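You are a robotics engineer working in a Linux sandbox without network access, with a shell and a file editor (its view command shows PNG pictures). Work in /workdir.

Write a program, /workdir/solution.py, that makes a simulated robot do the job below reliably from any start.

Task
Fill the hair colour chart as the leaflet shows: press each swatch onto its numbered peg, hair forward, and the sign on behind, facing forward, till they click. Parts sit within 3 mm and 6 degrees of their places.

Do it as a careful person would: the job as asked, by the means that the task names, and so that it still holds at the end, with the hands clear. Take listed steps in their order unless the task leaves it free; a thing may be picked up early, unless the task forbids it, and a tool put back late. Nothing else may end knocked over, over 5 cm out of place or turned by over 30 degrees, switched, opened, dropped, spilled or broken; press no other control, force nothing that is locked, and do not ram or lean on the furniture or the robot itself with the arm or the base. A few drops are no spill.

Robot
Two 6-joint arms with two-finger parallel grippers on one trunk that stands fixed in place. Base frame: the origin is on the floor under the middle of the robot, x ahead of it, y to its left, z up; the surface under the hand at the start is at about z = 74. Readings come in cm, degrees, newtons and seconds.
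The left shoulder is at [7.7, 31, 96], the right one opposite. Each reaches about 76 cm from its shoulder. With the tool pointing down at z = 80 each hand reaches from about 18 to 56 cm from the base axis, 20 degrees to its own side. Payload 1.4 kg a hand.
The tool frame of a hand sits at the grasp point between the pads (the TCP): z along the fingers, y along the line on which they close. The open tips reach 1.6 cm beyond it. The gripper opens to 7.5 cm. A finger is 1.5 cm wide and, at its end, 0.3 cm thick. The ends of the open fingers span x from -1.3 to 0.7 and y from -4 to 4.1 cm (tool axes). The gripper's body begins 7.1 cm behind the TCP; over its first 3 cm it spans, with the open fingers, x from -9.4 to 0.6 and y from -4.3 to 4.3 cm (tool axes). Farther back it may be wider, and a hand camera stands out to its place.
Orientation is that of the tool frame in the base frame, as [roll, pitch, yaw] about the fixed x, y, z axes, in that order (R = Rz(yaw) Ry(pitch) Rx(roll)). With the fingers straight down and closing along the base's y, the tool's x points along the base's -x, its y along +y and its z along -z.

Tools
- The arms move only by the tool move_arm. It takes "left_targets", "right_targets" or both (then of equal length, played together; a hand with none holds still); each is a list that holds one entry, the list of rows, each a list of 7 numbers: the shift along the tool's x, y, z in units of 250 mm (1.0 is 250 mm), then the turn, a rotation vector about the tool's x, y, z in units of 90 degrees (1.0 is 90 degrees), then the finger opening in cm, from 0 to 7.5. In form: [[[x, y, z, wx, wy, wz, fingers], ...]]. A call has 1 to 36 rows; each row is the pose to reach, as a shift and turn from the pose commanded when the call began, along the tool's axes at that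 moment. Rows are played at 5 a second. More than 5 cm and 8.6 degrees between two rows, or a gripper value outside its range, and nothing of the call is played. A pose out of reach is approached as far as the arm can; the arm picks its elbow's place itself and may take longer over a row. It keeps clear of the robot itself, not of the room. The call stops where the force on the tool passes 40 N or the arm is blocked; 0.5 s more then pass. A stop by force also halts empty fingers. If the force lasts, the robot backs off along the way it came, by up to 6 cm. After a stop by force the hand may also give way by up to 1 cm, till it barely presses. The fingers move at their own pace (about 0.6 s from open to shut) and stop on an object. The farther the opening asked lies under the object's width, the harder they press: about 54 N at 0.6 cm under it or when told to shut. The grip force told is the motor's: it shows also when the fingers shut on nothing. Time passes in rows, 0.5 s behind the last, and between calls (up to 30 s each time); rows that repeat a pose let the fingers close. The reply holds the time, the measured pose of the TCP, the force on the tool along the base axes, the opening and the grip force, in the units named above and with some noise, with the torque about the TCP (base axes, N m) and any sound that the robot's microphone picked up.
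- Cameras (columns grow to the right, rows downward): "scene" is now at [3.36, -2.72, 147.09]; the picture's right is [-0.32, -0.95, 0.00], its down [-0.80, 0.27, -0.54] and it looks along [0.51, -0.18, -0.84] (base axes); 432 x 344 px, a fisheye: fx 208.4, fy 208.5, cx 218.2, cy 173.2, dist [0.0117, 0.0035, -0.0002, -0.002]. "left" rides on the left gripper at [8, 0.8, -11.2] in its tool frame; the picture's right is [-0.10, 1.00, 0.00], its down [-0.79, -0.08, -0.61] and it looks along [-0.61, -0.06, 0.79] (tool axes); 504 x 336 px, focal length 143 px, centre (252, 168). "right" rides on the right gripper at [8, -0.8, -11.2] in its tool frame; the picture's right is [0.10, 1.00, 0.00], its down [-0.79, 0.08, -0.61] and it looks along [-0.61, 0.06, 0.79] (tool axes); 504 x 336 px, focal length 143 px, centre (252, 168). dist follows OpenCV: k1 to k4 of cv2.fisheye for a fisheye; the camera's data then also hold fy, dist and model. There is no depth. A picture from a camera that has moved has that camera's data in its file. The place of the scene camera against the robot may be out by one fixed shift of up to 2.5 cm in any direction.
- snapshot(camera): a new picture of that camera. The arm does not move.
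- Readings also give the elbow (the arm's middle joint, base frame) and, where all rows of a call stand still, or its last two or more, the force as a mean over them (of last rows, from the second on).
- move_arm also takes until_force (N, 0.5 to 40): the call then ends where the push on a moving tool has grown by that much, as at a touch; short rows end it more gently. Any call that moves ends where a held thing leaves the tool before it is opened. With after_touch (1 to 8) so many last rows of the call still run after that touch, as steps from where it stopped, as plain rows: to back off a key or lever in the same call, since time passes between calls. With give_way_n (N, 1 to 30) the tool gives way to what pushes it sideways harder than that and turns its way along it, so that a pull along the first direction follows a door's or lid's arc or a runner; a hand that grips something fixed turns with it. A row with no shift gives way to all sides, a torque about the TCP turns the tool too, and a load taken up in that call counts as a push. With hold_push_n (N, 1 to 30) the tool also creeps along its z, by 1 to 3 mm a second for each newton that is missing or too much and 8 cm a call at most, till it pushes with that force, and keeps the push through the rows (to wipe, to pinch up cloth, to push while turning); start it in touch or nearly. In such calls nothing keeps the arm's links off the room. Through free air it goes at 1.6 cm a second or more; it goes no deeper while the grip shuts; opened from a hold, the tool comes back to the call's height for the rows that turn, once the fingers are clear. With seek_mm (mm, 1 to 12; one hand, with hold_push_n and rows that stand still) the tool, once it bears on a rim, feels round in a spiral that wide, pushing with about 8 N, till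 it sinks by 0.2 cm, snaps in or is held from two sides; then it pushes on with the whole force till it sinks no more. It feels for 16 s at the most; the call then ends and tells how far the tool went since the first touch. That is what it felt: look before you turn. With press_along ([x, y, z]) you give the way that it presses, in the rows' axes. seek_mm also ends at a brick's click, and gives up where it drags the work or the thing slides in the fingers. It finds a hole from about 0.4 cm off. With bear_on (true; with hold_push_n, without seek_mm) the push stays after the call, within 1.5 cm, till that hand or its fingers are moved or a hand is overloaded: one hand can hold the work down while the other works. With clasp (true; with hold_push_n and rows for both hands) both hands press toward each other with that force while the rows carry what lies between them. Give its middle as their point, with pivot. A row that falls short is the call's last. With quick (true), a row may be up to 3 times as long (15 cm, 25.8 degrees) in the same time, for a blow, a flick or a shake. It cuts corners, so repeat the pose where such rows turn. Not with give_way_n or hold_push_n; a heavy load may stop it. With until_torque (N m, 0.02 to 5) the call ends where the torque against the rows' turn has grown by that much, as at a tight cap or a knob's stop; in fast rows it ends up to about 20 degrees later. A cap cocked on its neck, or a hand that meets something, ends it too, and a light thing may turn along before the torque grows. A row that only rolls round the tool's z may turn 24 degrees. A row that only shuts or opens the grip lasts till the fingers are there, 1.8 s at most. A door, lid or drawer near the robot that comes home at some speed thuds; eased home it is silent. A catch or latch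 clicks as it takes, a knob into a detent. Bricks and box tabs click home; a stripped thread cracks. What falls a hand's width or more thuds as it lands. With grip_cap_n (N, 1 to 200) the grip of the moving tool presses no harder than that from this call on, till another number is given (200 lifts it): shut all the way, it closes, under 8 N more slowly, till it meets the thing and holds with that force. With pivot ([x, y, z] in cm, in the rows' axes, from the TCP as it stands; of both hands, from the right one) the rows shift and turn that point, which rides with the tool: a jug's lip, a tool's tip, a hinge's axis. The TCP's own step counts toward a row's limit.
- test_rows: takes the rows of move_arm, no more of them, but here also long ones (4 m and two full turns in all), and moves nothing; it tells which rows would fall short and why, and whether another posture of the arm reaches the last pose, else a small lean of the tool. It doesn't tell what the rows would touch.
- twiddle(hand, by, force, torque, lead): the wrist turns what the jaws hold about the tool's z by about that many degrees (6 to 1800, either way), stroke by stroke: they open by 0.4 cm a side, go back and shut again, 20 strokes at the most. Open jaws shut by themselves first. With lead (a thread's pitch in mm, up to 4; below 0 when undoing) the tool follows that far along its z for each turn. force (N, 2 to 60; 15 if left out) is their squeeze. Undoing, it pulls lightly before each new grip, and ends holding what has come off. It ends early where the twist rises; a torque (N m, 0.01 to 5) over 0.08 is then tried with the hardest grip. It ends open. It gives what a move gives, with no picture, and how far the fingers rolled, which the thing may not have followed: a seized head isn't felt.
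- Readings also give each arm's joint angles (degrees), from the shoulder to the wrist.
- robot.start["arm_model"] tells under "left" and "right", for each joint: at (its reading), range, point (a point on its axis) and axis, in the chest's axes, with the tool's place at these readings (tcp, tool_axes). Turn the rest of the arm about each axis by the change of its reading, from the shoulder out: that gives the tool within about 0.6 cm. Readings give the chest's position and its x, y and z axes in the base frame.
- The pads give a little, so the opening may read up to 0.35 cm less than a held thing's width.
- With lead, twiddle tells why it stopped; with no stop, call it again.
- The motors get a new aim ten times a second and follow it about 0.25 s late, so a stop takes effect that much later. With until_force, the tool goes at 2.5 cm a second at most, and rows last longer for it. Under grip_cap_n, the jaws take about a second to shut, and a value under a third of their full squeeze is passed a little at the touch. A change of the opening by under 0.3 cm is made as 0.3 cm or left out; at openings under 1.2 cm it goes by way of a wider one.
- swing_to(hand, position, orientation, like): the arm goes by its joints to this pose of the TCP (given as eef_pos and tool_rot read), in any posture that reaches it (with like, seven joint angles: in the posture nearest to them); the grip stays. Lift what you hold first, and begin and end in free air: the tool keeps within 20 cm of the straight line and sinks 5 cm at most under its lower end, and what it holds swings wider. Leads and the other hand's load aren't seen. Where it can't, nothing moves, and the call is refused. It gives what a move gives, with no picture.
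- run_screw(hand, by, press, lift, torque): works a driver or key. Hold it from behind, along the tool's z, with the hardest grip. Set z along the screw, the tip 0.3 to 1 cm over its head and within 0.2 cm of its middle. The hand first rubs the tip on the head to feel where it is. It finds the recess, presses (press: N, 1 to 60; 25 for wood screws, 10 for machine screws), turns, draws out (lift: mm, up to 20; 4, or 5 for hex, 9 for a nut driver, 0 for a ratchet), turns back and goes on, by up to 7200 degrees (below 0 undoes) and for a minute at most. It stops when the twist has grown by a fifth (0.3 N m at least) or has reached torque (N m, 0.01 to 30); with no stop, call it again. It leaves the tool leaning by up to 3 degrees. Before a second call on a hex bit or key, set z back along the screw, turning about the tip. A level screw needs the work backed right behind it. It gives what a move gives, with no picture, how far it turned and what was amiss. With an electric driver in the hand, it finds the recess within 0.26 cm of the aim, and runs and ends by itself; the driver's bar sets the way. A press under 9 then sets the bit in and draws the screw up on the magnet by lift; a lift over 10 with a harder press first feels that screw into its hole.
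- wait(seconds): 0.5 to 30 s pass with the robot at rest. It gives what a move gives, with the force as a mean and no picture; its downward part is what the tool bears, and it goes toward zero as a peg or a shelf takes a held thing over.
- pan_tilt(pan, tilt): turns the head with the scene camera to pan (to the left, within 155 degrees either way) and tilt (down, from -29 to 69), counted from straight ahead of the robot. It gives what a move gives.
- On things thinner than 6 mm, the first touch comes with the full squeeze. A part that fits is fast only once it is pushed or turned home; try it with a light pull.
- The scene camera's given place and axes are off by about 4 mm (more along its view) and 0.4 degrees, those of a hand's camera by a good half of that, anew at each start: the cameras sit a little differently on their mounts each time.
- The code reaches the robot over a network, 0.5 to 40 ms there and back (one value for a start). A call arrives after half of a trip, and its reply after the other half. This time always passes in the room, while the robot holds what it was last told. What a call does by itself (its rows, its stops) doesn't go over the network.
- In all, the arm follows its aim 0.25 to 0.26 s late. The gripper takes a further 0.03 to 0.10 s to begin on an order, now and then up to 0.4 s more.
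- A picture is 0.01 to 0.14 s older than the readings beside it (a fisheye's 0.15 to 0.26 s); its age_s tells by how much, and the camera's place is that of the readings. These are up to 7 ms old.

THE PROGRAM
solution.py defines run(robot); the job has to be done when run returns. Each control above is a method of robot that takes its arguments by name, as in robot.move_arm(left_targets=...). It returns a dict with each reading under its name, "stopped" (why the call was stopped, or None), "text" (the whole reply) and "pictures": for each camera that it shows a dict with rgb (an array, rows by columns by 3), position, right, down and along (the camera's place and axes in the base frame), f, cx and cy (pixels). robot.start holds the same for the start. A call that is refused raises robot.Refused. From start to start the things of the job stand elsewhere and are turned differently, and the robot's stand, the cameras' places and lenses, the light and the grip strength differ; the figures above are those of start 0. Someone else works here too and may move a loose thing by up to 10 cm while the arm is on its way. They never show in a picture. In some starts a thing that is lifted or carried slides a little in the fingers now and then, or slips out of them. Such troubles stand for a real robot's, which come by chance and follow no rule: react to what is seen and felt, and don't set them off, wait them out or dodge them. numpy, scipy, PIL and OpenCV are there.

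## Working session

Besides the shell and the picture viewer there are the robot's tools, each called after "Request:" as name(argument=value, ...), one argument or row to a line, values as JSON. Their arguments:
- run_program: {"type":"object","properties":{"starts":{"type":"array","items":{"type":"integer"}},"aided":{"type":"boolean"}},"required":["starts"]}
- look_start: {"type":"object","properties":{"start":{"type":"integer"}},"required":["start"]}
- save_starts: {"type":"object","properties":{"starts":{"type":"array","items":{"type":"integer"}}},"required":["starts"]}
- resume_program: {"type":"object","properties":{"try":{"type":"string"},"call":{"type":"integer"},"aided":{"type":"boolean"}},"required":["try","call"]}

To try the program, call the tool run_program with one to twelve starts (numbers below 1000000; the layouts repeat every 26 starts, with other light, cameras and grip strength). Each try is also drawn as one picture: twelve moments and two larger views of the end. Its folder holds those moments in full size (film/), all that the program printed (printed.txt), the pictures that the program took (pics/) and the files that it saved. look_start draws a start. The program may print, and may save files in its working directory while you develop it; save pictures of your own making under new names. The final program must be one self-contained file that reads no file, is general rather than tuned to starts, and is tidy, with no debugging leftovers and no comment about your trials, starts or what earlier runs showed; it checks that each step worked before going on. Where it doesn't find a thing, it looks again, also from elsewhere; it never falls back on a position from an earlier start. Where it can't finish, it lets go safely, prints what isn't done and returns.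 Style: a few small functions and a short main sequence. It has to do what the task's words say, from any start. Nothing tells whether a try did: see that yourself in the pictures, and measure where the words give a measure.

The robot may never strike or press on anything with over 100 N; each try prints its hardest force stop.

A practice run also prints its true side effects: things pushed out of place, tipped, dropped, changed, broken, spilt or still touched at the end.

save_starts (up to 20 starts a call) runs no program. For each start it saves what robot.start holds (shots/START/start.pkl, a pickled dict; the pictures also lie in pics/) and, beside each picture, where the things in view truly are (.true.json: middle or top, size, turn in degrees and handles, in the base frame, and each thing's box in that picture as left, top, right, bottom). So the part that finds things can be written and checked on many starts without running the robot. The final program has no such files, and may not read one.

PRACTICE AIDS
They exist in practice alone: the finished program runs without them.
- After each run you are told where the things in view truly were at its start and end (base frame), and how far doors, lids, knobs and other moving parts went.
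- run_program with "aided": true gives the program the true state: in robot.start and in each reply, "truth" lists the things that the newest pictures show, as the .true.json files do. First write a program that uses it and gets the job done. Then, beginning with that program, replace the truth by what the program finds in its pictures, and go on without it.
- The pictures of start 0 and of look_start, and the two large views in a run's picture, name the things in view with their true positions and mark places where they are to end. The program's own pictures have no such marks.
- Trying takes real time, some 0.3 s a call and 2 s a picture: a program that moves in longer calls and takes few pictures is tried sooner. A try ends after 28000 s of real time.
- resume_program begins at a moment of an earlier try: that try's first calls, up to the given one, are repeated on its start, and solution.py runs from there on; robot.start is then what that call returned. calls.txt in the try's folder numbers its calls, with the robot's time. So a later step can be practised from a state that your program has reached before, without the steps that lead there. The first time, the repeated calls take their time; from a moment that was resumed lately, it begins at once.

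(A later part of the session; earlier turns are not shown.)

```bash
cd /workdir/dev; cat p3_arm.py p4_survey.py p5_table.py
```

```text
# ---------------------------------------------------------------- one arm

STIFFNESS = np.array([1.2, 1.2, 1.2, 0.17, 0.17, 0.17])        # N m per degree
FRICTION = np.array([0.21, 0.8, 0.48, 0.39, 0.3, 0.3])         # degrees by which a joint trails its aim
MOUNT_SPREAD = (0.15, 0.15, 0.15, 0.2, 0.2, 0.3)
# Calibration: base pose (6), joint zeros (6), sag of three joints per N m, play of the base joint.
ERROR_SPREAD = np.array([0.15, 0.15, 0.05, 2.5, 2.5, 0.4, 1, 0.7, 0.7, 3, 3, 3, 0.06, 0.06, 0.15, 0.1])
ERROR_MEAN = np.array([0] * 12 + [0.07, 0.05, 0.05, 0.22])


def yielding(q):
    """Degrees by which each joint's aim must lead it, per newton that the tool is to exert."""
    return np.degrees(jacobian(q).T) / 100 / STIFFNESS[:, None]


def camera_pose(picture):
    axes = np.array([picture["right"], picture["down"], picture["along"]], float).T
    return pose(np.degrees(Rotation.from_matrix(axes).as_rotvec()), picture["position"])


class Arm:
    """Moves by joint angles, making up for the joints' friction and for what the readings miss."""

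    def __init__(self, robot, side):
        self.robot, self.side = robot, side
        self.home = at(6, 30 * SIDES[side], 96)
        self.error = ERROR_MEAN.astype(float)
        self.q, self.lag, self.clicks = None, 0.0, 0
        self.load, self.held, self.fallen = None, None, False       # the part held; its pose in the tool frame
        self.as_taken, self.trusted, self.slides, self.parked = None, False, 0, False
        self.read(robot.start)
        self.aim, self.grip = self.q, min(self.opening, 7.5)
        self.mount = inv(self.home @ forward(self.q)) @ camera_pose(robot.start["pictures"][side])

    def read(self, reply):
        a, sign = np.array(reply[self.side + "_joint angles"]), SIDES[self.side]
        q = np.array([-sign * a[0], a[1], a[3], a[4], -sign * (a[5] - 90), -sign * a[6]])
        miss = reply[self.side + "_eef_pos"] - (self.home @ forward(q))[:3, 3]
        q = q + np.linalg.pinv(jacobian(q), 0.05) @ miss
        if self.q is not None:
            self.lag = np.clip(self.lag - (q[0] - self.q[0]) / max(self.error[15], 0.05), -1, 1)
        self.q, self.opening, self.reply = q, reply[self.side + "_width"], reply
        self.clicks += sum(str(reply.get("heard")).count(sound) for sound in ("snap", "click"))

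    def flex(self, q, error):
        """True joint angles less the read ones, without the base joint's play."""
        return error[6:12] + np.r_[0, error[12:15] * weight_torques(q)[1:4], 0, 0]

    def true_pose(self, q, lag=0.0, error=None):
        error = self.error if error is None else error
        angles = q + self.flex(q, error) + np.eye(6)[0] * lag * error[15]
        return self.home @ from_vector(error[:6]) @ forward(angles)

    @property
    def tool(self):
        return self.true_pose(self.q, self.lag)

    def joints_for(self, T):
        """Joint readings at which the tool is truly at T (one pose or a stack)."""
        q = inverse(inv(self.home @ from_vector(self.error[:6])) @ T)
        return q - self.flex(q if q.ndim == 1 else np.array([0, 50, 60, 60, 0, 0]), self.error)

    def play(self, aims, grip=None):
        """Send joint aims to the motors, as rows no longer than the robot takes."""
        self.grip, self.parked = self.grip if grip is None else float(np.clip(grip, 0, 7.5)), False
        path = [self.aim]
        for aim in np.clip(aims, JOINT_LOW - 1, JOINT_HIGH + 1):
            distance, angle = gap(forward(path[-1]), forward(aim))
            count = 1 + int(max(distance / 3.5, angle / 6, np.abs(aim - path[-1]).max() / 6))
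            path += list(np.linspace(path[-1], aim, count + 1)[1:])
        for first in range(1, len(path), 36):
            chunk = path[first:first + 36]
            steps = [to_vector(inv(forward(self.aim)) @ forward(aim)) for aim in chunk]
            rows = [[*map(float, v[3:] / 25), *map(float, v[:3] / 90), self.grip] for v in steps]
            self.read(self.robot.move_arm(**{self.side + "_targets": [rows]}))
            self.aim = self.q if self.reply["stopped"] else chunk[-1]
            if self.reply["stopped"]:
                raise Setback(f"the {self.side} arm was stopped: {self.reply['stopped']}")

    def drag(self, step):
        """How far the aim must lead the joints to move them by this step."""
        friction = FRICTION * (1 + 0.06 * np.eye(6)[1] * (weight_torques(self.q)[1] - 10))
        return friction * np.clip(step / 0.08, -1, 1)

    def glide(self, path, grip=None, hold=1, lead=0.0):
        """Move through joint positions; with a lead, the motors bear on whatever is in touch."""
        if joint_margin(path[-1], JOINT_LOW) < -2.5:
            raise Setback(f"the {self.side} arm cannot reach that far")
        aims = [q + lead + self.drag(q - previous) for q, previous in zip(path, [self.q, *path])]
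        self.play(aims + aims[-1:] * hold, grip)

    def joints_to(self, T):
        """Like joints_for, but taking up the base joint's play from where it is now."""
        q = self.joints_for(T)
        step = q[0] - (self.q[0] + self.lag * self.error[15])
        q[0] = self.q[0] if abs(step) < 0.05 else q[0] + np.sign(step) * self.error[15]
        return q

    def within_reach(self, T):
        """T, drawn towards the arm's base as far as the elbow needs."""
        inward = (self.home - T)[:2, 3] / np.linalg.norm((self.home - T)[:2, 3])
        poses = at(*np.outer(inward, np.arange(0, 12, 0.2))) @ T
        return poses[np.argmax(self.joints_for(poses)[:, 2] > EASY_LOW[2] + 3)]

    def straight(self, T, grip=None, lead=0.0):
        """Move the tool along a straight line."""
        start = self.tool
        v = to_vector(inv(start) @ T)
        count = 1 + int(max(np.linalg.norm(v[3:]) / 1.5, np.linalg.norm(v[:3]) / 4.5))
        self.glide([self.joints_to(start @ from_vector(v * k / count)) for k in range(1, count + 1)], grip, 0, lead)

    def rise(self, height):
        self.straight(self.within_reach(at(z=height) @ self.tool))

    def settle(self, T, tolerance, tries=4):
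        """Close in on T, urging on the joints that stick; returns the distance left."""
        lead = np.zeros(6)
        for attempt in range(tries):
            distance, angle = gap(self.tool, T)
            if distance < tolerance and angle < 1:
                break
            if attempt == 2 and distance > 0.4:
                self.rest()
            step = self.joints_to(T) - self.q
            self.straight(T, lead=lead)
            left = self.joints_to(T) - self.q
            lead = np.where(left * step > 0, lead + np.clip(0.7 * left, -0.5, 0.5), 0)
        return gap(self.tool, T)[0]

    def set_grip(self, opening):
        self.play([self.q] * 4, opening)

    def rest(self):
        """Tell the robot the present pose outright, so that rows count from a known aim."""
        T = self.home @ forward(self.q)
        angles = Rotation.from_matrix(T[:3, :3]).as_euler("xyz", degrees=True)
        self.aim = self.q
        self.read(self.robot.swing_to(hand=self.side, position=T[:3, 3].tolist(), orientation=angles.tolist(),
                                      like=self.reply[self.side + "_joint angles"]))

    def look(self, masked=True):
        self.play([self.q])
        if self.q[2] < EASY_LOW[2] + 6:      # the camera of a stretched arm is slow to come to rest
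            self.read(self.robot.wait(seconds=2))
        view = View(self.robot.snapshot(camera=self.side)["pictures"][self.side], self.tool @ self.mount)
        return view.without([carry(self.tool, hull) for hull in gripper_hulls(self.opening)] if masked else [])

    def find_fingers(self):
        """Correct the camera's mount by where it sees the fingers."""
        fit = self.look(masked=False).fit(self.tool, finger_edges(self.opening), MOUNT_SPREAD, reaches=(6, 4, 3, 2, 1.5))
        if fit.share > 0.75:
            self.mount = inv(fit.pose) @ self.tool @ self.mount
        return fit.share > 0.75

    def calibrate(self, sightings):
        """Fit the arm's errors to (joints, play, true tool pose) triples; returns each one's misfit."""
        def misfits(error):
            return np.array([to_vector(inv(self.true_pose(q, lag, error)) @ T) for q, lag, T in sightings])

        def residuals(error):
            return np.r_[(misfits(error) / (0.15, 0.15, 0.15, 0.07, 0.07, 0.07)).ravel(), (error - ERROR_MEAN) / ERROR_SPREAD]

        self.error = least_squares(residuals, self.error, loss="soft_l1", f_scale=1.5, max_nfev=20).x
        return np.linalg.norm(misfits(self.error)[:, 3:], axis=1)



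# ---------------------------------------------------------------- finding things by their colours

TABLE_COLOUR, WHITE, CLIP_COLOUR = (105, 125, 140), (184, 189, 185), (150, 156, 155)
SIGN_DARK, SIGN_FACE = (26, 29, 34), (58, 50, 57)
HAIR_COLOURS = dict(zip(SWATCHES, (
    (38, 42, 45), (64, 50, 44), (122, 69, 48), (130, 105, 54), (155, 155, 132), (90, 98, 104),
    (104, 38, 43), (152, 92, 115), (68, 50, 98), (42, 58, 113), (36, 100, 102), (58, 95, 48))))
CELL = 0.25
MAP_POINTS = np.dstack(np.meshgrid(np.arange(95, 15, -CELL), np.arange(62, -62, -CELL), indexing="ij"))


def map_cells(points):
    """Column and row of points on the map of the table."""
    return (MAP_POINTS[0, 0] - points[..., :2])[..., ::-1] / CELL


def shade(rgb):
    """Colour coordinates in which light and shadow count less than hue."""
    return np.log(np.asarray(rgb, np.float32) + 15) @ np.float32([[0.7, -0.4, 0.15], [-0.7, -0.4, 0.15], [0, 0.8, 0.15]])


def unlike(a, b):
    """From 0 for equal shades to 1 for quite different ones."""
    d = np.square(a - b).sum(-1)
    return d / (d + 0.15 ** 2)


def from_above(picture, drop):
    """The head camera's fisheye picture, redrawn as a pinhole view straight down."""
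    lens = at(z=-drop) @ camera_pose(picture)
    x, y, z = lens[:3, 3]
    ahead, left = np.moveaxis(MAP_POINTS, -1, 0)
    rays = carry(inv(lens), np.dstack([ahead, left, 0 * left + TABLE_Z]))
    off_axis = np.linalg.norm(rays[..., :2], axis=-1, keepdims=True)
    angle = np.arctan2(off_axis, rays[..., 2:])
    angle = angle * np.polyval([*picture["dist"][::-1], 1], angle ** 2)
    pixels = rays[..., :2] / off_axis * angle * (picture["f"], picture["fy"]) + (picture["cx"] - 0.5, picture["cy"] - 0.5)
    column, row = map_cells(np.array([x, y])) + 0.5
    redrawn = {"rgb": sample(np.asarray(picture["rgb"], np.float32), pixels), "f": (z - TABLE_Z) / CELL, "cx": column, "cy": row}
    return View(redrawn, at(x, y, z, -90) @ pose((180, 0, 0)))


def even_shades(view):
    """The view's shades with the camera's tint and the fall of light taken out by the table's colour."""
    shades, table = shade(view.rgb), shade(TABLE_COLOUR)
    u, v = np.meshgrid(*(np.linspace(-1, 1, n, dtype=np.float32) for n in view.grey.shape[::-1]))
    terms = np.dstack([u ** 0, u, v, u * u, u * v, v * v])
    some, seen = terms[::6, ::6][view.hidden[::6, ::6] == 0], shades[::6, ::6][view.hidden[::6, ::6] == 0] - table
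    trust = np.exp(-np.square(seen / 0.2).sum(-1))
    for stiffness, width in ((1e4, 0.1), (1e4, 0.06), (3, 0.05), (0.3, 0.04), (0.3, 0.04)):
        weighted = some.T * trust
        drift = np.linalg.solve(weighted @ some + np.diag([1e-3] + [stiffness] * 5), weighted @ seen)
        trust = np.exp(-np.square((seen - some @ drift) / width).sum(-1))
    return shades - terms @ drift.astype(np.float32)


def box_patches(foot, size, colours, pitch):
    """Rows of point (3), normal times area (3) and shade (3); colours go -x, +x, -y, +y, -z, +z."""
    counts = np.maximum(np.round(np.divide(size, pitch)), 1)
    rows = []
    for (axis, sign), colour in zip(itertools.product(range(3), (-1, 1)), colours):
        points = grid(*([sign / 2] if a == axis else (np.arange(n) + 0.5) / n - 0.5 for a, n in enumerate(counts)))
        normal = np.eye(3)[axis] * sign * np.prod(size) / size[axis] / len(points)
        rows += [[*((point + (0, 0, 0.5)) * size + foot), *normal, *shade(colour)] for point in points]
    return np.array(rows)


def patches(name):
    if name == SIGN:
        return np.vstack([box_patches((0, 0, 0), SIGN_FOOT, [SIGN_DARK] * 6, 2),
                          box_patches((0, 0, SIGN_FOOT[2]), SIGN_PANEL, [WHITE, WHITE, SIGN_FACE] + [WHITE] * 3, 2)])
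    hair = [[x * width + HAIR_SWEEP[name] * (-y - 0.9), y, 1.1, 0, 0, 0.8, *shade(HAIR_COLOURS[name])] for x in (-1, 1)
            for y, width in ((-1.8, 0.3), (-2.6, 0.45), (-3.4, 0.6), (-4.2, 0.6), (-5, 0.5), (-5.7, 0.3))]
    return np.vstack([box_patches((0, 0, 0), CLIP_SIZE, [CLIP_COLOUR] * 6, (0.9, 0.9, 1.8)), hair])


class Colours:
    """A view's colours, set against the bare table and board."""

    def __init__(self, view, board):
        self.view, shades = view, even_shades(view)
        on_board = view.covered([carry(board, corners((0, 0, 0), (*BOARD_SIZE[:2], 0)))])[..., None] > 0
        self.oddness = unlike(shades, np.where(on_board, shade(WHITE), shade(TABLE_COLOUR)))
        self.layers = np.dstack([shades, self.oddness])

    def likeness(self, name, poses):
        """How much better the part at each pose explains the picture than its absence does (at best 1)."""
        model, scores = patches(name), []
        for chunk in np.array_split(poses, 1 + len(poses) * len(model) // 200000):
            rays = carry(inv(chunk), [self.view.camera[:3, 3]]) - model[:, :3]
            area = np.maximum((rays * model[:, 3:6]).sum(-1), 0) / np.linalg.norm(rays, axis=-1)
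            pixels = self.view.project(chunk, model[:, :3])
            seen = sample(self.layers, pixels)
            gain = (seen[..., 3] - unlike(seen[..., :3], model[:, 6:])) * self.view.shows(pixels)
            scores.append((gain * area).sum(-1) / area.sum(-1))
        return np.concatenate(scores)

    def refine(self, name, T, searches):
        """The likeliest pose near T and its likeness; each search is a shift, a turn and a number of steps."""
        for search in searches:
            poses = around(T, *search)
            scores = self.likeness(name, poses)
            T = poses[np.argmax(scores)]
        return T, scores.max()

    def hair_name(self, name, T):
        """The swatch whose colour is nearest to that of the hair lying as this one would at T."""
        seen = np.median(sample(self.layers, self.view.project(T, patches(name)[-12:, :3]))[:, :3], axis=0)
        return min(SWATCHES, key=lambda other: unlike(seen, shade(HAIR_COLOURS[other])))


# ---------------------------------------------------------------- what lies where

HEAD_VIEWS = ((0, 55), (14, 50), (-14, 50))
SIGN_POSTURES = pose([(0, 0, 0), (100, 0, 0), (-100, 0, 0)], [(0, 0, 0), (0, 0, 1.4), (0, 0, 1.4)])


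def disk(diameter):
    return cv2.getStructuringElement(cv2.MORPH_ELLIPSE, (round(diameter / CELL) | 1,) * 2)


def clearance(heights, points):
    """How far the lowest of each set of points lies above a height map."""
    column, row = np.moveaxis(np.clip(np.round(map_cells(points)), 0, np.subtract(heights.shape[::-1], 1)).astype(int), -1, 0)
    return (points[..., 2] - heights[row, column]).min(-1)


class Table:
    """The poses of the board and the loose parts, and the room that other things take."""

    def __init__(self):
        self.board, self.parts, self.filled = None, {}, []
        self.home, self.pulls = None, 0         # where the board stood at first, and how often it was drawn nearer
        self.head_drop, self.stale = None, True
        self.foreign = np.zeros(MAP_POINTS.shape[:2], bool)

    def place(self, name):
        return self.board @ at(*PLACES[name])

    def board_hull(self):
        return carry(self.board, corners((0, 0, -BOARD_SIZE[2]), BOARD_SIZE))

    def hulls(self, but=()):
        poses = {**self.parts, **{name: self.place(name) for name in self.filled}}
        return [hull for name, T in poses.items() if name not in but for hull in part_hulls(name, T)]

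    def heights(self, but=None, board=True):
        """A height map; foreign things at the back (the leaflet) count as rising steeply."""
        depth = cv2.distanceTransform(np.uint8(self.foreign & (MAP_POINTS[..., 0] > 60)), cv2.DIST_L2, 3) * CELL
        heights, hulls = np.float32(TABLE_Z + np.minimum(3 * depth, 27)), self.hulls([but])
        if board and self.board is not None:
            hulls.append(self.board_hull())
        for hull in sorted(hulls, key=lambda hull: hull[:, 2].max()):
            cv2.fillConvexPoly(heights, cv2.convexHull(np.round(map_cells(hull)).astype(np.int32)), float(hull[:, 2].max()))
        return heights

    def survey(self, picture, wanted):
        """Update the board's and the wanted parts' poses from a picture of the head camera."""
        if self.head_drop is None:      # the board's size tells how high the camera truly is
            self.head_drop = self.find_board(from_above(picture, 0), 1.5)[2, 3] - BOARD_Z
        view = from_above(picture, self.head_drop)
        self.board = levelled(self.find_board(view, 0.01), BOARD_Z)
        self.home, self.stale = self.board if self.home is None else self.home, False
        colours = Colours(view, self.board)
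        known, self.parts = self.parts, {}
        if SIGN in wanted:
            self.mask_foreign(colours, 11)
            self.find_sign(colours)
        self.mask_foreign(colours, 5.5)
        self.find_swatches(colours, [name for name in wanted if name != SIGN])
        for name, T in self.parts.items():
            if name in known and np.less(gap(known[name], T), (1.0, 15)).all():
                self.parts[name] = known[name]

    def find_board(self, view, height_spread):
        x, y, yaw = grid(np.arange(26, 70), np.arange(-30, 31), np.arange(0, 180, 4)).T
        poses, outline = at(x, y, BOARD_Z, yaw), box_edges((0, 0, 0), (*BOARD_SIZE[:2], 0), None, -1, 4, 1, (2, 1))
        ways = poses[np.argmax(view.edge_scores(poses, outline, 3))] @ at(yaw=np.array([0, 180]))
        if self.filled:
            ways = [min(ways, key=lambda T: gap(T, self.board)[1])]
        fits = [view.fit(T, board_edges(view.eye(T), self.filled), (0.01, 0.01, 3, 1, 1, height_spread),
                         reaches=(5, 4, 3, 2, 2)) for T in ways]
        fit = max(fits, key=lambda fit: fit.share)
        if fit.share < 0.5:
            raise Setback("the board is not in sight")
        return fit.pose

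    def mask_foreign(self, colours, width):
        """Mask the parts known so far, and all unknown things wider than this."""
        view = colours.view
        odd = cv2.morphologyEx(np.uint8(colours.oddness > 0.4), cv2.MORPH_CLOSE, disk(0.7))
        foreign = cv2.morphologyEx(odd & ~view.covered(self.hulls() + [self.board_hull()], 7), cv2.MORPH_OPEN, disk(width))
        view.hidden, self.foreign = view.covered(self.hulls(), 5) | cv2.dilate(foreign, disk(0.7)), foreign > 0

    def odd_spots(self, colours, pitch):
        """Points of the table or board where the picture shows something else."""
        view, step = colours.view, round(pitch / CELL)
        points = np.dstack([MAP_POINTS, np.full(MAP_POINTS.shape[:2], TABLE_Z + 1)])[::step, ::step]
        pixels = view.project(np.eye(4), points)
        points = points[(sample(colours.oddness, pixels) > 0.2) & view.shows(pixels) & (points[..., 0] > 20) & (np.abs(points[..., 1]) < 57)]
        on_board = (np.abs(carry(inv(self.board), points)[:, :2]) < np.divide(BOARD_SIZE[:2], 2)).all(1)
        return np.c_[points[:, :2], np.where(on_board, BOARD_Z, TABLE_Z)]

    def find_sign(self, colours):
        spots = self.odd_spots(colours, 1.5)
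        poses = at(*spots.T[..., None], np.arange(0, 360, 15)).reshape(-1, 4, 4)
        best = [poses[np.argmax(colours.likeness(SIGN, poses @ posture))] @ posture for posture in SIGN_POSTURES]
        found = [colours.refine(SIGN, T, ((1.5, 12, 3), (0.5, 4, 3))) for T in best]
        T, score = max(found, key=lambda option: option[1] - 0.1 * posture_of(option[0]))       # from here, lying may look like standing
        if score > 0.25:
            self.parts[SIGN] = T

    def find_swatches(self, colours, names):
        """Give each name its likeliest spot, the surest first; the board's print can deceive."""
        middles = at(*self.odd_spots(colours, 0.75).T[..., None], np.arange(0, 360, 15)).reshape(-1, 4, 4)
        poses = middles @ at(y=3)
        scores = np.array([colours.likeness(name, poses) - 0.15 * (poses[:, 2, 3] > TABLE_Z) for name in names])
        while scores.size and scores.max() > 0.08:
            index, best = np.unravel_index(np.argmax(scores), scores.shape)
            T = self.parts[names[index]] = colours.refine(names[index], poses[best], ((0.6, 12, 3),))[0]
            taken = carry(T, [(0, y, 0) for y in (0, -2, -4, -5.5)])[:, None, :2]
            scores[index] = -1
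            for ends in (middles, poses):
                scores[:, np.linalg.norm(ends[:, :2, 3] - taken, axis=-1).min(0) < 1.7] = -1
```

```bash
cd /workdir/dev; cat p6_plan.py p8_main.py
```

```text
# ---------------------------------------------------------------- choosing grasps
# A grasp is the tool's pose in a part's frame. Tilting the hand about its closing line gives reach.
# For taking up only, it may also lean or be skewed: the part then turns into line with the pads.

DOWN = pose((0, 180, 0))
Grip = namedtuple("Grip", "along flip tilt lean skew side", defaults=(0, 0, 0))       # side: of a fallen sign, the upper one
SWATCH_GRIPS = [Grip(0, flip, tilt) for flip in (0, 180) for tilt in (-25, -15, -5, 5, 15, 25, 30, 35, 40)]
SIGN_GRIPS = [Grip(along, flip, tilt) for along in (-6, -2.5, 0, 2.5, 6) for flip in (0, 180) for tilt in (-20, 0, 15, 30)]
SWATCH_SLANTS = [(lean, skew) for lean in span(24, 8) for skew in span(20, 10)]
SIGN_SLANTS = [(lean, 0) for lean in span(60, 5) if abs(lean) not in (5, 10)]
OPENING = {False: 4.4, True: 2.6}       # on the way to a swatch, to the sign
WIDTH = {False: CLIP_SIZE[0], True: SIGN_PANEL[1]}
PINCH_HEIGHT = {False: 1.1, True: SIGN_HEIGHT - 1.5}
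TRUNK_CLEARANCE = 19.5                  # the gripper stays this far ahead of the base
STAGING_SPOTS = at(*grid(np.arange(27, 57, 3), span(42, 3), [TABLE_Z], np.arange(0, 360, 30)).T)


def attitude(grip, yaw):
    return at(yaw=yaw + grip.skew) @ pose((grip.lean, 0, 0)) @ at(yaw=grip.flip) @ pose((0, -grip.tilt, 0)) @ DOWN


def hook(grip, tipped):
    """Tool pose and opening with the far pad over the top edge of the sign, which has tipped that far."""
    side, slant = np.sign(grip.lean), np.radians(abs(grip.lean) - tipped)
    overhang = min(1.8, 2.6 / (np.tan(slant) + 1e-6))
    opening = SIGN_PANEL[1] / np.cos(slant) + overhang * np.tan(slant) + 0.8
    heel = at(grip.along, -side * SIGN_FOOT[1] / 2) @ pose((side * tipped, 0, 0))
    edge = carry(heel, (0, side * (SIGN_FOOT[1] + SIGN_PANEL[1]) / 2, SIGN_HEIGHT))
    tips = edge + carry(pose((grip.lean, 0, 0)), (0, side * (0.15 - opening / 2), -overhang))
    return at(*tips) @ attitude(grip, 0) @ at(z=-1.6), opening


def grasp(name, grip):
    """Tool pose and opening with which the hand arrives at a part."""
    if grip.side:
        depth = 0.8 + 0.6 * np.tan(np.radians(abs(grip.lean))) - 0.006 * abs(grip.tilt)
        foot = at(grip.along, grip.side * (SIGN_FOOT[1] / 2 - depth), SIGN_FOOT[2] / 2) @ pose((-90 * grip.side, 0, 0))
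        return foot @ attitude(grip, 0) @ at(z=-1.6), SIGN_FOOT[2] + 1.8
    if name == SIGN and grip.lean:
        return hook(grip, 0)
    if name == SIGN:
        return at(grip.along, 0, SIGN_HEIGHT - 2.4) @ attitude(grip, 0) @ at(z=-1.6), OPENING[True]
    R = attitude(grip, 90)
    lowest = carry(R, grid((-0.55, 0.6), (-2, 2), [1.6]))[:, 2].min()
    x, y, _ = carry(R, (-0.1, 0, 1))
    return at(-x, -y, (0.2 if grip.lean else 0.45) - lowest) @ R, OPENING[False]


def gripper_points(opening):
    """Points on the fingers, the gripper's body and its camera, in the tool frame."""
    fingers = [(x, side * (opening / 2 + y), z) for side in (-1, 1) for far, thick, z in
               ((-0.55, 0.3, 1.6), (-1.7, 0.55, 0), (-2.8, 0.85, -1.5), (-4.3, 1.7, -3.5)) for x in (far, 0.6) for y in (0, thick)]
    return np.vstack([fingers, grid((-9.4, -4.4, 0.6), (-4.5, 0, 4.5), [-7.1]), grid([-9.4, 0.6], (-5.5, 5.5), [-10]),
                      grid([9.7], span(3, 1.5), [-9.9]), grid([6.3, 11], (-3, 3), [-12.5]), grid([-4.4], (-4, 4), (-16, -21))])


def part_points(name):
    """Points all over a part's underside."""
    if name == SIGN:
        return grid(span(8.5, 1.06), (-1.1, 1.1), [0])
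    return np.vstack([grid(span(1.3, 1.3), (-0.9, 0.9), [0]), hair_hull(name)[::2]])


def effort(arm, tools, opening, heights, spare=1.5):
    """A cost for each tool pose: it grows near joint limits and obstacles, and is infinite beyond."""
    margin = joint_margin(arm.joints_for(tools))
    costs, reached = np.full(margin.shape, np.inf), margin > spare
    points = carry(tools[reached], gripper_points(opening))
    room = np.minimum(clearance(heights, points), points[..., 0].min(-1) - TRUNK_CLEARANCE)
    costs[reached] = np.where(room > -1.8, 0.8 * np.clip(1 - margin[reached] / 12, 0, 1) + 2 * np.clip(0.15 - room, 0, 2), np.inf)
    return costs


def awkwardness(name, grip):
    return 0.5 * ((grip.tilt - 5) / 35) ** 2 + 0.01 * grip.along ** 2 + abs(grip.skew) / 25 + abs(grip.lean) / (30 if name == SIGN else 16)


def seating_effort(arm, name, places, grasps, heights):
    """Cost of pressing a part home with each grasp; the sign must be held between its pegs."""
    tools = places[..., None, :, :] @ grasps
    costs = sum(effort(arm, at(z=z) @ tools, WIDTH[name == SIGN] + 0.9, heights) for z in (0, 1.4)) / 2
    tilt, reach = np.degrees(np.arccos(-grasps[:, 2, 2])), np.linalg.norm((tools - arm.home)[..., :2, 3], axis=-1)
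    weakness = 0.8 * (tilt / 40) ** 3 + 0.1 * np.clip(reach - 54, 0, None)
    return np.where(np.abs(carry(grasps, [(0, 0, 1.6)])[:, 0, 0]) < 3.2, costs + weakness, np.inf)


class Route:
    """The cheapest ways for one part to its place, if need be by way of free spots on the table."""

    def __init__(self, arms, table, name):
        self.arms, self.name, self.place, self.heights = arms, name, table.place(name), table.heights(but=name)
        self.grips = SIGN_GRIPS if name == SIGN else SWATCH_GRIPS
        grasps = np.array([grasp(name, grip)[0] for grip in self.grips])
        taken = cv2.dilate(np.uint8((self.heights > TABLE_Z) | table.foreign), disk(3.5))
        self.spots = STAGING_SPOTS[clearance(TABLE_Z + taken, carry(STAGING_SPOTS, part_points(name))) > -0.5]
        unease = np.tile([awkwardness(name, grip) for grip in self.grips], len(arms))
        handling = np.hstack([self.staging_effort(arm, grasps) for arm in arms])
        self.from_hand = seating = np.hstack([seating_effort(arm, name, self.place, grasps, self.heights) for arm in arms])
        for _ in range(3):
            self.from_spot = 1.2 + (handling + unease + self.from_hand).min(1)
            self.from_hand = np.minimum(seating, (handling + self.from_spot[:, None]).min(0, initial=np.inf))

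    def staging_effort(self, arm, grasps):
        return effort(arm, self.spots[:, None] @ grasps, OPENING[self.name == SIGN], self.heights, spare=9)

    def first_grasp(self, T):
        """The arm and grip with which to take the part from T."""
        slants, best = SIGN_SLANTS if self.name == SIGN else SWATCH_SLANTS, (np.inf, None, None)
        for (arm, grip), onward in zip(itertools.product(self.arms, self.grips), self.from_hand):
            if onward < best[0]:
                grips = [grip._replace(lean=lean, skew=skew) for lean, skew in slants]
                tools, openings = zip(*(grasp(self.name, grip) for grip in grips))
                costs = onward + effort(arm, T @ np.array(tools), min(openings), self.heights) + [awkwardness(self.name, g) for g in grips]
                best = min(best, (costs.min(), arm, grips[np.argmin(costs)]), key=lambda option: option[0])
        if best[1] is None:
            raise Setback(f"no grasp brings the {self.name} to its place")
        return best[1:]

    def next_spot(self, arm, must_rest=False):
        """Where to set down what the arm holds, or None if it can go straight to its place."""
        grasps = inv(arm.held)[None]
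        way = np.linalg.norm(self.spots[:, :2, 3] - self.place[:2, 3], axis=1)
        costs = self.staging_effort(arm, grasps)[:, 0] + np.minimum(self.from_spot, 50) + 0.004 * way
        seating = np.inf if must_rest else seating_effort(arm, self.name, self.place, grasps, self.heights)[0]
        if min(seating, costs.min()) == np.inf:
            raise Setback(f"there is no room for the {self.name}")
        return None if seating < costs.min() + 0.5 else self.spots[np.argmin(costs)]

    def rolling_pose(self, arm):
        """Tool pose, with the hand almost level, from which a fallen part settles on its next face."""
        tool = inv(arm.held)
        tool = pose((np.copysign(17, -tool[1, 2]), 0, 0) if self.name == SIGN else (0, 73, 0)) @ tool
        tools = self.spots @ at(z=1.5 - carry(tool, (0, 0, 1.6))[2]) @ tool
        costs = effort(arm, tools, arm.opening, cv2.dilate(self.heights, disk(6)), spare=4) + np.minimum(self.from_spot, 50) / 2
        if costs.min() == np.inf:
            raise Setback(f"there is no room to right the {self.name}")
        return tools[np.argmin(costs)]


def fallen_sign_grasp(arms, table):
    """The arm and grip with which to take the fallen sign by its foot."""
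    T, heights = table.parts[SIGN], table.heights(but=SIGN)
    side = np.sign(T[2, 1])
    grips = [Grip(along, flip, tilt, -side * lean, 0, side)
             for _, flip, tilt, *_ in SWATCH_GRIPS for along in span(6, 2) for lean in range(0, 41, 10)]
    tools, openings = zip(*(grasp(SIGN, grip) for grip in grips))
    unease = [awkwardness(SIGN, grip) + abs(grip.along) / 4 for grip in grips]
    costs = np.array([effort(arm, T @ np.array(tools), openings[0], heights) + unease for arm in arms])
    if costs.min() == np.inf:
        raise Setback("the fallen sign is out of reach")
    return arms[costs.argmin() // len(grips)], grips[costs.argmin() % len(grips)]


def board_shift(arms, table, names):
    """The least shift of the board that brings these parts' places well within reach."""
    shifts = grid(np.arange(0, -16, -1), span(8, 1))
    boards, bare = at(*shifts.T) @ table.board, np.full(table.foreign.shape, TABLE_Z)
    costs = 0.25 * np.linalg.norm(shifts, axis=1) + (1 + 3 * table.pulls) * shifts.any(1)
    costs += np.clip(np.abs(shifts @ table.board[:2, :2]).min(1) - 2.5, 0, None)       # it is pushed back square to an edge
    for name in names:
        grasps = np.array([grasp(name, grip)[0] for grip in (SIGN_GRIPS if name == SIGN else SWATCH_GRIPS)])
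        efforts = np.hstack([seating_effort(arm, name, boards @ at(*PLACES[name]), grasps, bare) for arm in arms]).min(1)
        costs += 4 * np.clip(efforts - 0.5, 0, 10)
    loose = np.vstack([carry(T, part_points(name)) for name, T in table.parts.items()] + [np.zeros((1, 3))])
    intrusion = (np.divide(BOARD_SIZE[:2], 2) + 0.3 - np.abs(carry(inv(boards), loose)[..., :2])).min(-1).max(-1)
    overhang = 20 - carry(boards, corners((0, 0, 0), BOARD_SIZE))[..., 0].min(-1)
    return shifts[np.argmin(costs + 2 * np.clip(intrusion, 0, 3) + 2 * np.clip(overhang, 0, None))]


# ---------------------------------------------------------------- the job

def look_over(robot, arms, table, needed=()):
    """Park the arms and map the table, from further head positions if something is missing."""
    park(arms, table)
    wanted = [name for name in PLACES if name not in table.filled + [arm.load for arm in arms]]
    for pan, tilt in HEAD_VIEWS:
        robot.pan_tilt(pan=pan, tilt=tilt)
        robot.wait(seconds=0.5)
        with contextlib.suppress(Setback):
            table.survey(robot.snapshot(camera="scene")["pictures"]["scene"], wanted)
            if all(name in table.parts for name in needed if name in wanted):
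                return
    raise Setback(f"the head camera does not find {', '.join(needed) or 'the board'}")


def back_off(arms, table):
    """After a setback: open a hand that holds nothing loose, and lift it clear."""
    for arm in arms:
        with contextlib.suppress(Setback):
            if arm.load and arm.clicks:
                leave_seated(arm, table)
            if not holds(arm):
                arm.load = None
            if not arm.parked:
                arm.set_grip(0 if arm.load else max(arm.opening + 1, 3))
                arm.rise(5)


def persist(robot, arms, table, step, tries):
    """Run a step until it reports that it is done, looking the table over after each setback."""
    for _ in range(tries):
        try:
            if table.stale:
                look_over(robot, arms, table)
            if step():
                return True
        except (Setback, robot.Refused) as setback:
            print(f"Looking again: {setback}")
            back_off(arms, table)
            table.stale = True
    return False


def get_ready(robot, arms, table):
    """Calibrate both arms; it only counts if the board stayed put meanwhile."""
    board = table.board
    for arm in arms:
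        calibrate(arm, table)
        park([arm], table)
    look_over(robot, arms, table)
    return gap(board, table.board)[0] < 0.6


def fetch(robot, arms, table, name):
    if name not in table.parts:
        look_over(robot, arms, table, [name])
    shift = board_shift(arms, table, [part for part in PLACES if part not in table.filled])
    if shift.any() and table.pulls < 3:
        table.pulls += 1
        pull_board(arms, table, shift)
    else:
        T = table.parts[name]
        arm, grip = Route(arms, table, name).first_grasp(T) if posture_of(T) == UPRIGHT else fallen_sign_grasp(arms, table)
        park([other for other in arms if other is not arm], table)
        pick(arm, table, name, grip)


def deliver(arm, arms, table):
    route = Route(arms, table, arm.load)
    if arm.fallen:
        return roll_over(arm, table, route.rolling_pose(arm))
    spot = route.next_spot(arm, must_rest=not arm.trusted)
    if spot is not None:
        return set_down(arm, table, spot)
    seat(arm, table)
    if arm.clicks:
        leave_seated(arm, table)


def advance(robot, arms, table, name):
    """Bring a part one move nearer to its place; tells whether it now sits there."""
    if name not in table.filled:
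        holder = next((arm for arm in arms if arm.load), None)
        deliver(holder, arms, table) if holder else fetch(robot, arms, table, name)
    return name in table.filled


def tidy_up(arms, table):
    """Set down what is still held, put the board back and take the hands away."""
    for arm in arms:
        if arm.load:
            arm.trusted = False
            deliver(arm, arms, table)
    astray = gap(table.board, table.home)[0] > 4.3
    push_board_back(arms, table) if astray else park(arms, table)
    return not astray


def run(robot):
    arms, table = [Arm(robot, side) for side in SIDES], Table()
    if persist(robot, arms, table, lambda: get_ready(robot, arms, table), 4):
        for name in PLACES:
            if not persist(robot, arms, table, lambda: advance(robot, arms, table, name), 20):
                break
    persist(robot, arms, table, lambda: tidy_up(arms, table), 5)
    missing = [name for name in PLACES if name not in table.filled]
    print(f"Not done: {', '.join(missing)}" if missing else "The chart is complete.")
```

```bash
cd /workdir/dev; cat p7_skills.py
```

```text
# ---------------------------------------------------------------- moving about and looking

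def travel(arm, table, T, opening=None):
    """Go to T by the joints, drawing the hand up and back wherever it would come near something."""
    heights = cv2.dilate(table.heights(but=arm.load), disk(3))
    load = np.vstack([carry(arm.held, part_points(arm.load)), *part_hulls(arm.load, arm.held)]) if arm.load else np.zeros((1, 3))
    points = np.vstack([gripper_points(max(arm.opening, opening or 0)), load])
    goal = arm.joints_for(arm.within_reach(T))
    easing = np.sin(np.linspace(0, np.pi / 2, 2 + int(np.abs(goal - arm.q).max() / 4))[1:])
    tools = np.array([arm.true_pose(arm.q + (goal - arm.q) * part) for part in easing])
    inward = (arm.home - tools)[:, :3, 3] * (1, 1, 0)
    retreat = 0.4 * inward / np.linalg.norm(inward, axis=1, keepdims=True) + (0, 0, 0.8)
    options = pose(shift=retreat[:, None] * np.arange(25)[:, None]) @ tools[:, None]
    from_ends = np.linalg.norm((carry(tools, load)[:, None] - carry(np.array([arm.tool, tools[-1]]), load))[..., :2], axis=-1)
    room = 1.5 + np.minimum(from_ends.max(2).min(1), 4.5) * bool(arm.load)      # a load may droop in the fingers
    needed = np.argmax(np.minimum(clearance(heights, carry(options, points)), room[:, None]), axis=1)
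    index = np.arange(len(tools))
    lifts = (needed - np.maximum(2 * np.abs(index - index[:, None]) - 2, 0)).max(1)
    arm.glide([np.clip(arm.joints_for(T), JOINT_LOW - 1, JOINT_HIGH + 1) for T in options[index, lifts]], opening)


def park(arms, table):
    for arm in arms:
        if not arm.parked:
            side = SIDES[arm.side]
            travel(arm, table, at(24, 48 * side, 96, 45 * side) @ DOWN)
            arm.rest()
            arm.parked = True


def see_board(arm, table, view):
    """The board's pose as this view shows it; the table's entry follows."""
    seated = [name for name in table.filled if name != SIGN]
    view = view.without(table.hulls([arm.load, *seated]) + (part_hulls(arm.load, arm.tool @ arm.held) if arm.load else []))
    edges, poses = board_edges(view.eye(table.board), table.filled), around(table.board, 0.9, 2, 3)
    start = poses[np.argmax(view.edge_scores(poses, edges, 1.5))]
    fit = view.fit(table.board, edges, (0.4, 0.4, 2, 0.5, 0.5, 0.25), start, (4, 3, 2, 1.5))
    if fit.share < 0.6 or fit.count < 30:
        raise Setback("the board is not where it was")
    table.board = levelled(fit.pose, BOARD_Z)
    return fit.pose


def along_table(T, spread):
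    """A fit's spread, given along the table's axes, in the frame T."""
    return np.sqrt(np.square(np.reshape(spread, (2, 3))) @ np.square(T[:3, :3])).ravel()


def fit_part(view, name, T, posture):
    edges, poses = part_edges(name, view.eye(T), posture), around(T, 2.5, 8, 8) if name == SIGN else around(T, 1.5, 15, 6)
    start = poses[np.argmax(view.edge_scores(poses, edges, 1.2))]
    return view.fit(T, edges, along_table(T, (0.5, 0.5, 10, 1, 1, 0.15)), start)


def shows_socket(view, T):
    """Whether the clip's upper face bears the dark slot instead of a number."""
    points = grid(span(1, 0.1), span(0.6, 0.1), [CLIP_SIZE[2]])
    slot = (np.abs(points[:, :2]) < (0.75, 0.35)).all(1)
    return np.corrcoef(sample(view.grey, view.project(T, points)), slot)[0, 1] < -0.72


def find_by_colour(view, table, name):
    T, near = table.parts[name], copy.copy(view)
    near.hidden = view.hidden | 1 - view.covered([carry(T, corners((0, 0, 0), (22, 22, 0)))], 15)
    colours = Colours(near, table.board)
    T, score = colours.refine(name, T, ((3, 30, 6), (0.5, 6, 3)))
    if score < 0.1 or colours.hair_name(name, T) != name:
        raise Setback(f"the {name} is not where it was")
    return T


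def find_part(view, table, name):
    """Search the hand camera's view for a loose part near where it was last seen; returns its pose and posture."""
    if name == SIGN:
        T = table.parts[name]
        guesses = [(T, posture_of(T)) for T in levelled(T, T[2, 3] - 1.4 * posture_of(T)) @ SIGN_POSTURES]
    else:
        guesses = itertools.product([find_by_colour(view, table, name)], (UPRIGHT, ON_SIDE))
    fits = [(fit_part(view, name, T, posture), posture) for T, posture in guesses]
    fit, posture = max(fits, key=lambda option: option[0].share - 0.1 * option[1])
    if fit.share < 0.65:
        raise Setback(f"the {name} is not lying as expected")
    table.parts[name] = fit.pose
    return fit.pose, UPSIDE_DOWN if name != SIGN and posture == UPRIGHT and shows_socket(view, fit.pose) else posture


def check_part(view, name, T, posture):
    """A closer look at a part just found; in the hand's shadow the earlier pose may be the better one."""
    fit = view.fit(T, part_edges(name, view.eye(T), posture), along_table(T, (0.3, 0.3, 2, 0.2, 0.2, 0.1)))
    if fit.share < 0.45:
        raise Setback(f"the {name} has been moved")
    return fit.pose if fit.share > 0.8 else T


def holds(arm):
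    return 1.4 < arm.opening < 2.9 if arm.fallen else abs(arm.opening - WIDTH[arm.load == SIGN]) < 0.35


def has_slid(arm, view):
    """Whether the held clip shows elsewhere than it did when the fingers closed."""
    x, y, width, height = cv2.boundingRect(view.covered([carry(arm.tool @ arm.held, corners((0, 0, 0.1), (1.9, 1.6, 1.6)))]))
    then, now = (np.log(v.grey + 15) - cv2.GaussianBlur(np.log(v.grey + 15), (0, 0), 2) for v in (arm.as_taken, view))
    match = cv2.matchTemplate(now[y - 14:y + height + 14, x:x + width], then[y:y + height, x:x + width], cv2.TM_CCOEFF_NORMED)
    return max(match.max(), 0.35) > match[12:17].max() + 0.1


def see_load(arm, view):
    """Check that the part is still in the hand; it is no longer trusted once it has slid."""
    if not holds(arm):
        raise Setback(f"the {arm.load} is not in the hand")
    if arm.load == SIGN:
        T = arm.tool @ arm.held
        firm, loose = (view.fit(T, part_edges(SIGN, view.eye(T)), spread, reaches=(5, 4, 3, 2, 1.5))
                       for spread in ((0.3, 1, 0.3, 0.3, 0.05, 0.03), (0.3, 5, 0.3, 0.5, 0.05, 0.5)))
        turned = gap(T, loose.pose)[1]
        fit = loose if turned > 2.5 else firm
        slid = fit.share < 0.6 or turned > 8
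        arm.held = arm.held if slid else inv(arm.tool) @ fit.pose
    else:
        slid = has_slid(arm, view)
    if slid and arm.slides < 2:        # shadows can feign a slide, so not for ever
        arm.trusted, arm.slides = False, arm.slides + 1


def calibration_poses(arm, table, count):
    """Joint positions, as unlike each other as can be, from which the hand camera sees the board."""
    x, y, z, yaw, lean, tilt = np.random.default_rng(0).uniform((28, -10, 81, -130, -12, -15), (62, 40, 87, 130, 12, 40), (6000, 6)).T
    tools = at(x, y * SIDES[arm.side], z, yaw) @ pose(np.c_[lean, -tilt, 0 * x]) @ DOWN
    right, down, depth = carry(inv(tools @ arm.mount), [table.board[:3, 3]])[:, 0].T
    good = (depth > 13) & (depth < 28) & (np.abs(right) < 0.9 * depth) & (np.abs(down / depth + 0.35) < 0.35)
    q = arm.joints_for(tools[good & (effort(arm, tools, 7.5, cv2.dilate(table.heights(), disk(10)) + 2, spare=4) < 0.6)])
    chosen = [q[0]]
    while len(chosen) < count:
        chosen.append(q[np.argmax(np.linalg.norm((q - np.array(chosen)[:, None]) * (1.5, 1, 0.7, 1, 1, 0.6), axis=2).min(0))])
    return chosen


def calibrate(arm, table):
    """Learn where the hand truly is by looking at the board from many postures."""
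    todo, sightings, misfits = calibration_poses(arm, table, 10), [], []
    fingers_found, board = False, table.board
    while todo:
        travel(arm, table, arm.true_pose(todo.pop(np.argmin([np.abs(q - arm.q).max() for q in todo]))), 7.5)
        fingers_found = fingers_found or arm.find_fingers()
        view, spread = arm.look(), (5, 5, 5, 4, 4, 3)
        edges = board_edges(view.eye(board), table.filled)
        poses = view.camera @ pose(grid(span(10, 1), span(10, 1), span(6, 3))) @ inv(view.camera) @ board
        fit = view.fit(board, edges, spread, poses[np.argmax(view.edge_scores(poses, edges[::3], 2))], (8, 6, 4, 3, 2))
        fit = view.fit(fit.pose, board_edges(view.eye(fit.pose), table.filled), spread)
        if fingers_found and fit.share > 0.75 and fit.count > 150:
            sightings.append((arm.q, arm.lag, board @ inv(fit.pose) @ arm.tool))
            misfits = arm.calibrate(sightings)
    if len(misfits) < 6 or np.sort(misfits)[-2] > 0.35:
        raise Setback(f"the {arm.side} arm's views of the board do not agree")


# ---------------------------------------------------------------- handling the parts

def in_line(held):
    """A part's pose in the tool frame once the pads have turned and centred it."""
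    across = np.argmax(np.abs(held[1, :3]))
    axis = held[:3, across]
    turn, centre = np.cross(axis, (0, np.sign(axis[1]), 0)), carry(held, (0, 0, PINCH_HEIGHT[across == 1]))
    sine = np.linalg.norm(turn) + 1e-9
    return pose(turn / sine * np.degrees(np.arcsin(sine)), centre * (1, 0, 1)) @ at(*-centre) @ held


def tip_into_hand(arm, T, grip):
    """Draw the far sign's top towards the robot till it lies along the fingers; returns its new pose."""
    for tipped in np.linspace(0, abs(grip.lean), 5)[1:]:
        tool, opening = hook(grip, tipped)
        arm.straight(T @ tool, opening)
    arm.straight(T @ tool @ at(z=0.6))
    return T @ tool @ at(z=0.6) @ inv(grasp(SIGN, grip._replace(lean=0))[0])


def pick(arm, table, name, grip):
    """Take a part up, unless the closer look shows that it needs another grasp."""
    tool, opening = grasp(name, grip)
    travel(arm, table, at(z=7) @ table.parts[name] @ tool, opening)
    T, posture = find_part(arm.look(), table, name)
    if round(T[2, 1]) != grip.side or joint_margin(arm.joints_for(T @ tool)) < -2:
        return
    if name != SIGN:        # a fallen clip is taken by its top, so that it comes off the fingers when rolled
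        tool = at(z={UPRIGHT: 0, ON_SIDE: 1.35, UPSIDE_DOWN: 0.55}[posture]) @ tool
    arm.straight(arm.within_reach(at(z=3.5) @ T @ tool))
    T = check_part(arm.look(), name, T, posture)
    arm.settle(arm.within_reach(at(z=2.8 if name == SIGN else 1.7) @ T @ tool), 0.25)
    if arm.settle(T @ tool, 0.25) > 0.55:
        raise Setback(f"the fingers do not get to the {name}")
    hooked = name == SIGN and posture == UPRIGHT and grip.lean != 0
    if hooked:
        T = tip_into_hand(arm, T, grip)
    arm.set_grip(0)
    arm.load, arm.held, arm.clicks, arm.trusted = name, in_line(inv(arm.tool) @ T), 0, not hooked
    arm.fallen = posture != UPRIGHT or abs(arm.opening - CLIP_SIZE[2]) < 0.2
    if not holds(arm):
        raise Setback(f"the fingers missed the {name}")
    arm.as_taken = arm.look()
    arm.rise(3.5)


def let_go(arm):
    is_sign, arm.load = arm.load == SIGN, None
    arm.set_grip(WIDTH[is_sign] + 1.0)
    arm.rise(4.5 if is_sign else 3.5)


def roll_over(arm, table, tool):
    """Lay a fallen part down with the hand almost level, and draw the lower finger out from under it."""
    travel(arm, table, at(z=3.5) @ tool)
    arm.settle(at(z=1) @ tool, 0.3, 2)
    arm.straight(tool)
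    arm.load, table.stale = None, True
    arm.set_grip(arm.opening + 1.0)
    back = at(*-4 * tool[:2, 2]) @ tool
    arm.straight(back)
    arm.straight(at(z=7) @ back)


def set_down(arm, table, spot):
    name = arm.load
    travel(arm, table, at(z=3.5) @ spot @ inv(arm.held))
    for z in (1, -0.1):
        arm.straight(at(z=z) @ spot @ inv(arm.held))
    table.parts[name] = levelled(arm.tool @ arm.held, TABLE_Z)
    let_go(arm)


def see_place(arm, table):
    view = arm.look()
    see_load(arm, view)
    return see_board(arm, table, view) @ at(*PLACES[arm.load])


def height_over(arm, place):
    return (inv(place) @ arm.tool @ arm.held)[2, 3]


def drop_onto_peg(arm, place):
    """Lower the part, circling lightly if it bears on the peg; tells whether it went down over it."""
    def path(points):
        return [arm.joints_to(place @ at(*point) @ inv(arm.held)) for point in points]

    arm.glide(path([(0, 0, z) for z in (1.2, 0.9, 0.5, 0.1)]))
    for radius in (0.5, 0.8):
        if height_over(arm, place) > 0.3 and not arm.clicks:
            turn = np.linspace(0, 8 * np.pi, 34)
            reach = radius * np.sin(turn / 8)
            arm.glide(path(np.c_[reach * np.cos(turn), reach * np.sin(turn), 0 * turn + 0.2]))
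    return height_over(arm, place) < PEG_TOP - 0.3


def pressing_force(q, newtons, slack):
    """A downward force, slanted just enough that the soft arm's aim need not lead it too far."""
    give, down = jacobian(q) @ yielding(q), np.array([0, 0, -newtons])
    forces = down + np.outer(np.linspace(0, 1, 21), [*np.linalg.lstsq(give[:, :2], -give @ down, rcond=None)[0], 0])
    return forces[np.argmin(np.maximum(np.linalg.norm(forces @ give.T, axis=1), slack + 0.25 * np.linalg.norm(forces, axis=1)))]


def press(arm, place):
    """Push harder and harder until the part clicks, and again with more slant if the arm is stopped."""
    q = arm.joints_for(at(z=-height_over(arm, place)) @ arm.tool)
    for slack in (5.5, 3):
        with contextlib.suppress(Setback):
            for newtons in (7, 13, 18, 22, 26, 29, 32):
                if not arm.clicks:
                    arm.glide([q], lead=yielding(q) @ pressing_force(q, newtons, slack))
            break
    arm.play([arm.q])


def seat(arm, table):
    """Bring the part over its peg and press it on; one that does not click has to be grasped anew."""
    travel(arm, table, at(z=3.5) @ table.place(arm.load) @ inv(arm.held))
    place = see_place(arm, table)
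    for nudge in (0, 0, 0.2, -0.2):
        if arm.trusted and not arm.clicks:
            arm.trusted = arm.settle(place @ at(0, nudge, 1.6) @ inv(arm.held), 0.2) < 1.2
            place = see_place(arm, table)
        if arm.trusted and not arm.clicks:
            if drop_onto_peg(arm, place @ at(0, nudge)):
                press(arm, place)
            if not arm.clicks:
                arm.rise(1.2)
    arm.trusted = False


def leave_seated(arm, table):
    table.filled.append(arm.load)
    table.parts.pop(arm.load, None)
    arm.slides = 0
    let_go(arm)


# ---------------------------------------------------------------- sliding the board

def best_hold(arms, table, handles, grips, opening):
    """The arm and tool pose for the best of the handles (start, end, extra cost)."""
    heights, options = table.heights(board=False), []
    for arm, (start, end, extra), grip in itertools.product(arms, handles, grips):
        tool = grasp(None, grip)[0]
        cost = sum(effort(arm, (T @ tool)[None], opening, room, spare=4)[0] for T, room in ((start, heights), (end, 0 * heights)))
        options.append((cost + extra + awkwardness(None, grip), arm, start @ tool))
    cost, arm, tool = min(options, key=lambda option: option[0])
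    if cost == np.inf:
        raise Setback("the board is out of reach")
    return arm, tool


def slide_board(arms, table, way, length, lift):
    """Move the tools along the table with just the force that the board needs, easing its weight."""
    starts, table.stale = [arm.tool for arm in arms], True
    newtons, done = 4.0, np.zeros(len(arms))
    with contextlib.suppress(Setback):
        while done.mean() < length - 0.4 and newtons < 18:
            before = done
            for arm, start, ahead in zip(arms, starts, done - done.mean()):
                q = arm.joints_for(at(*way * min(before.mean() + 1.5, length)) @ start)
                arm.glide([q], lead=yielding(q) @ np.r_[way, lift] * (newtons - ahead))
            done = np.array([(arm.tool - start)[:2, 3] @ way for arm, start in zip(arms, starts)])
            newtons += 1.0 * (done.mean() < before.mean() + 0.5)
    for arm in arms:
        arm.play([arm.q])
    table.board = at(*way * done.mean()) @ table.board


def pull_board(arms, table, shift):
    """Draw the board nearer by a free peg that lies ahead of its middle."""
    way = shift / np.linalg.norm(shift)
    pegs = [table.board @ at(*peg) @ at(z=-0.3) for peg in [PLACES[name] for name in SWATCHES if name not in table.filled] + [*SIGN_PEGS]]
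    leads = [(peg - table.board)[:2, 3] for peg in pegs]
    handles = [(peg, at(*shift + way) @ peg, 0.4 * abs(lead @ (way[1], -way[0])) - 0.1 * lead @ way) for peg, lead in zip(pegs, leads)]
    arm, tool = best_hold(arms, table, handles, SWATCH_GRIPS, 3)
    park([other for other in arms if other is not arm], table)
    travel(arm, table, at(z=4) @ tool, 3)
    hold = inv(table.board) @ tool
    tool = see_board(arm, table, arm.look()) @ hold
    arm.settle(at(z=1.2) @ tool, 0.2)
    arm.settle(tool, 0.15, 2)
    arm.set_grip(0)
    if abs(arm.opening - PEG_SIZE[0]) > 0.3:
        raise Setback("the fingers missed the peg")
    slide_board([arm], table, way, np.linalg.norm(shift) + 1, 0.4)
    arm.set_grip(3)
    arm.rise(4)


def push_board_back(arms, table):
    """Push the board to where it stood, with a hand at each end of its near edge: one alone is too weak."""
    facing = round(-yaw_of(table.board) / 90)
    depth, width = BOARD_SIZE[:2][::(-1) ** abs(facing)]
    edge = table.board @ at(yaw=90 * facing) @ at(-depth / 2 - 0.5, 0, -BOARD_SIZE[2])
    way = edge[:2, 0]
    length = (table.home - table.board)[:2, 3] @ way + 1.8
    if length < 3:
        raise Setback("the board has gone sideways")
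    for arm in arms:
        side = SIDES[arm.side]
        end = edge @ at(y=side * (width / 2 - 2))
        grips = [grip._replace(lean=lean) for grip in SWATCH_GRIPS for lean in (-12, 0, 12)]
        leaning_apart = [grip for grip in grips if grasp(None, grip)[0][1, 2] * side < -0.2]
        tool = at(*-1.2 * way) @ best_hold([arm], table, [(end, end @ at(length), 0)], leaning_apart, 0)[1]
        travel(arm, table, at(z=4) @ tool, 0)
        arm.straight(at(z=2) @ tool)
        if arm.settle(tool, 0.2, 2) > 0.8:
            raise Setback("the fingers do not get to the board's edge")
    slide_board(arms, table, way, length, 0.2)
    for arm in arms:
        arm.straight(at(*-way, 4) @ arm.tool)
```

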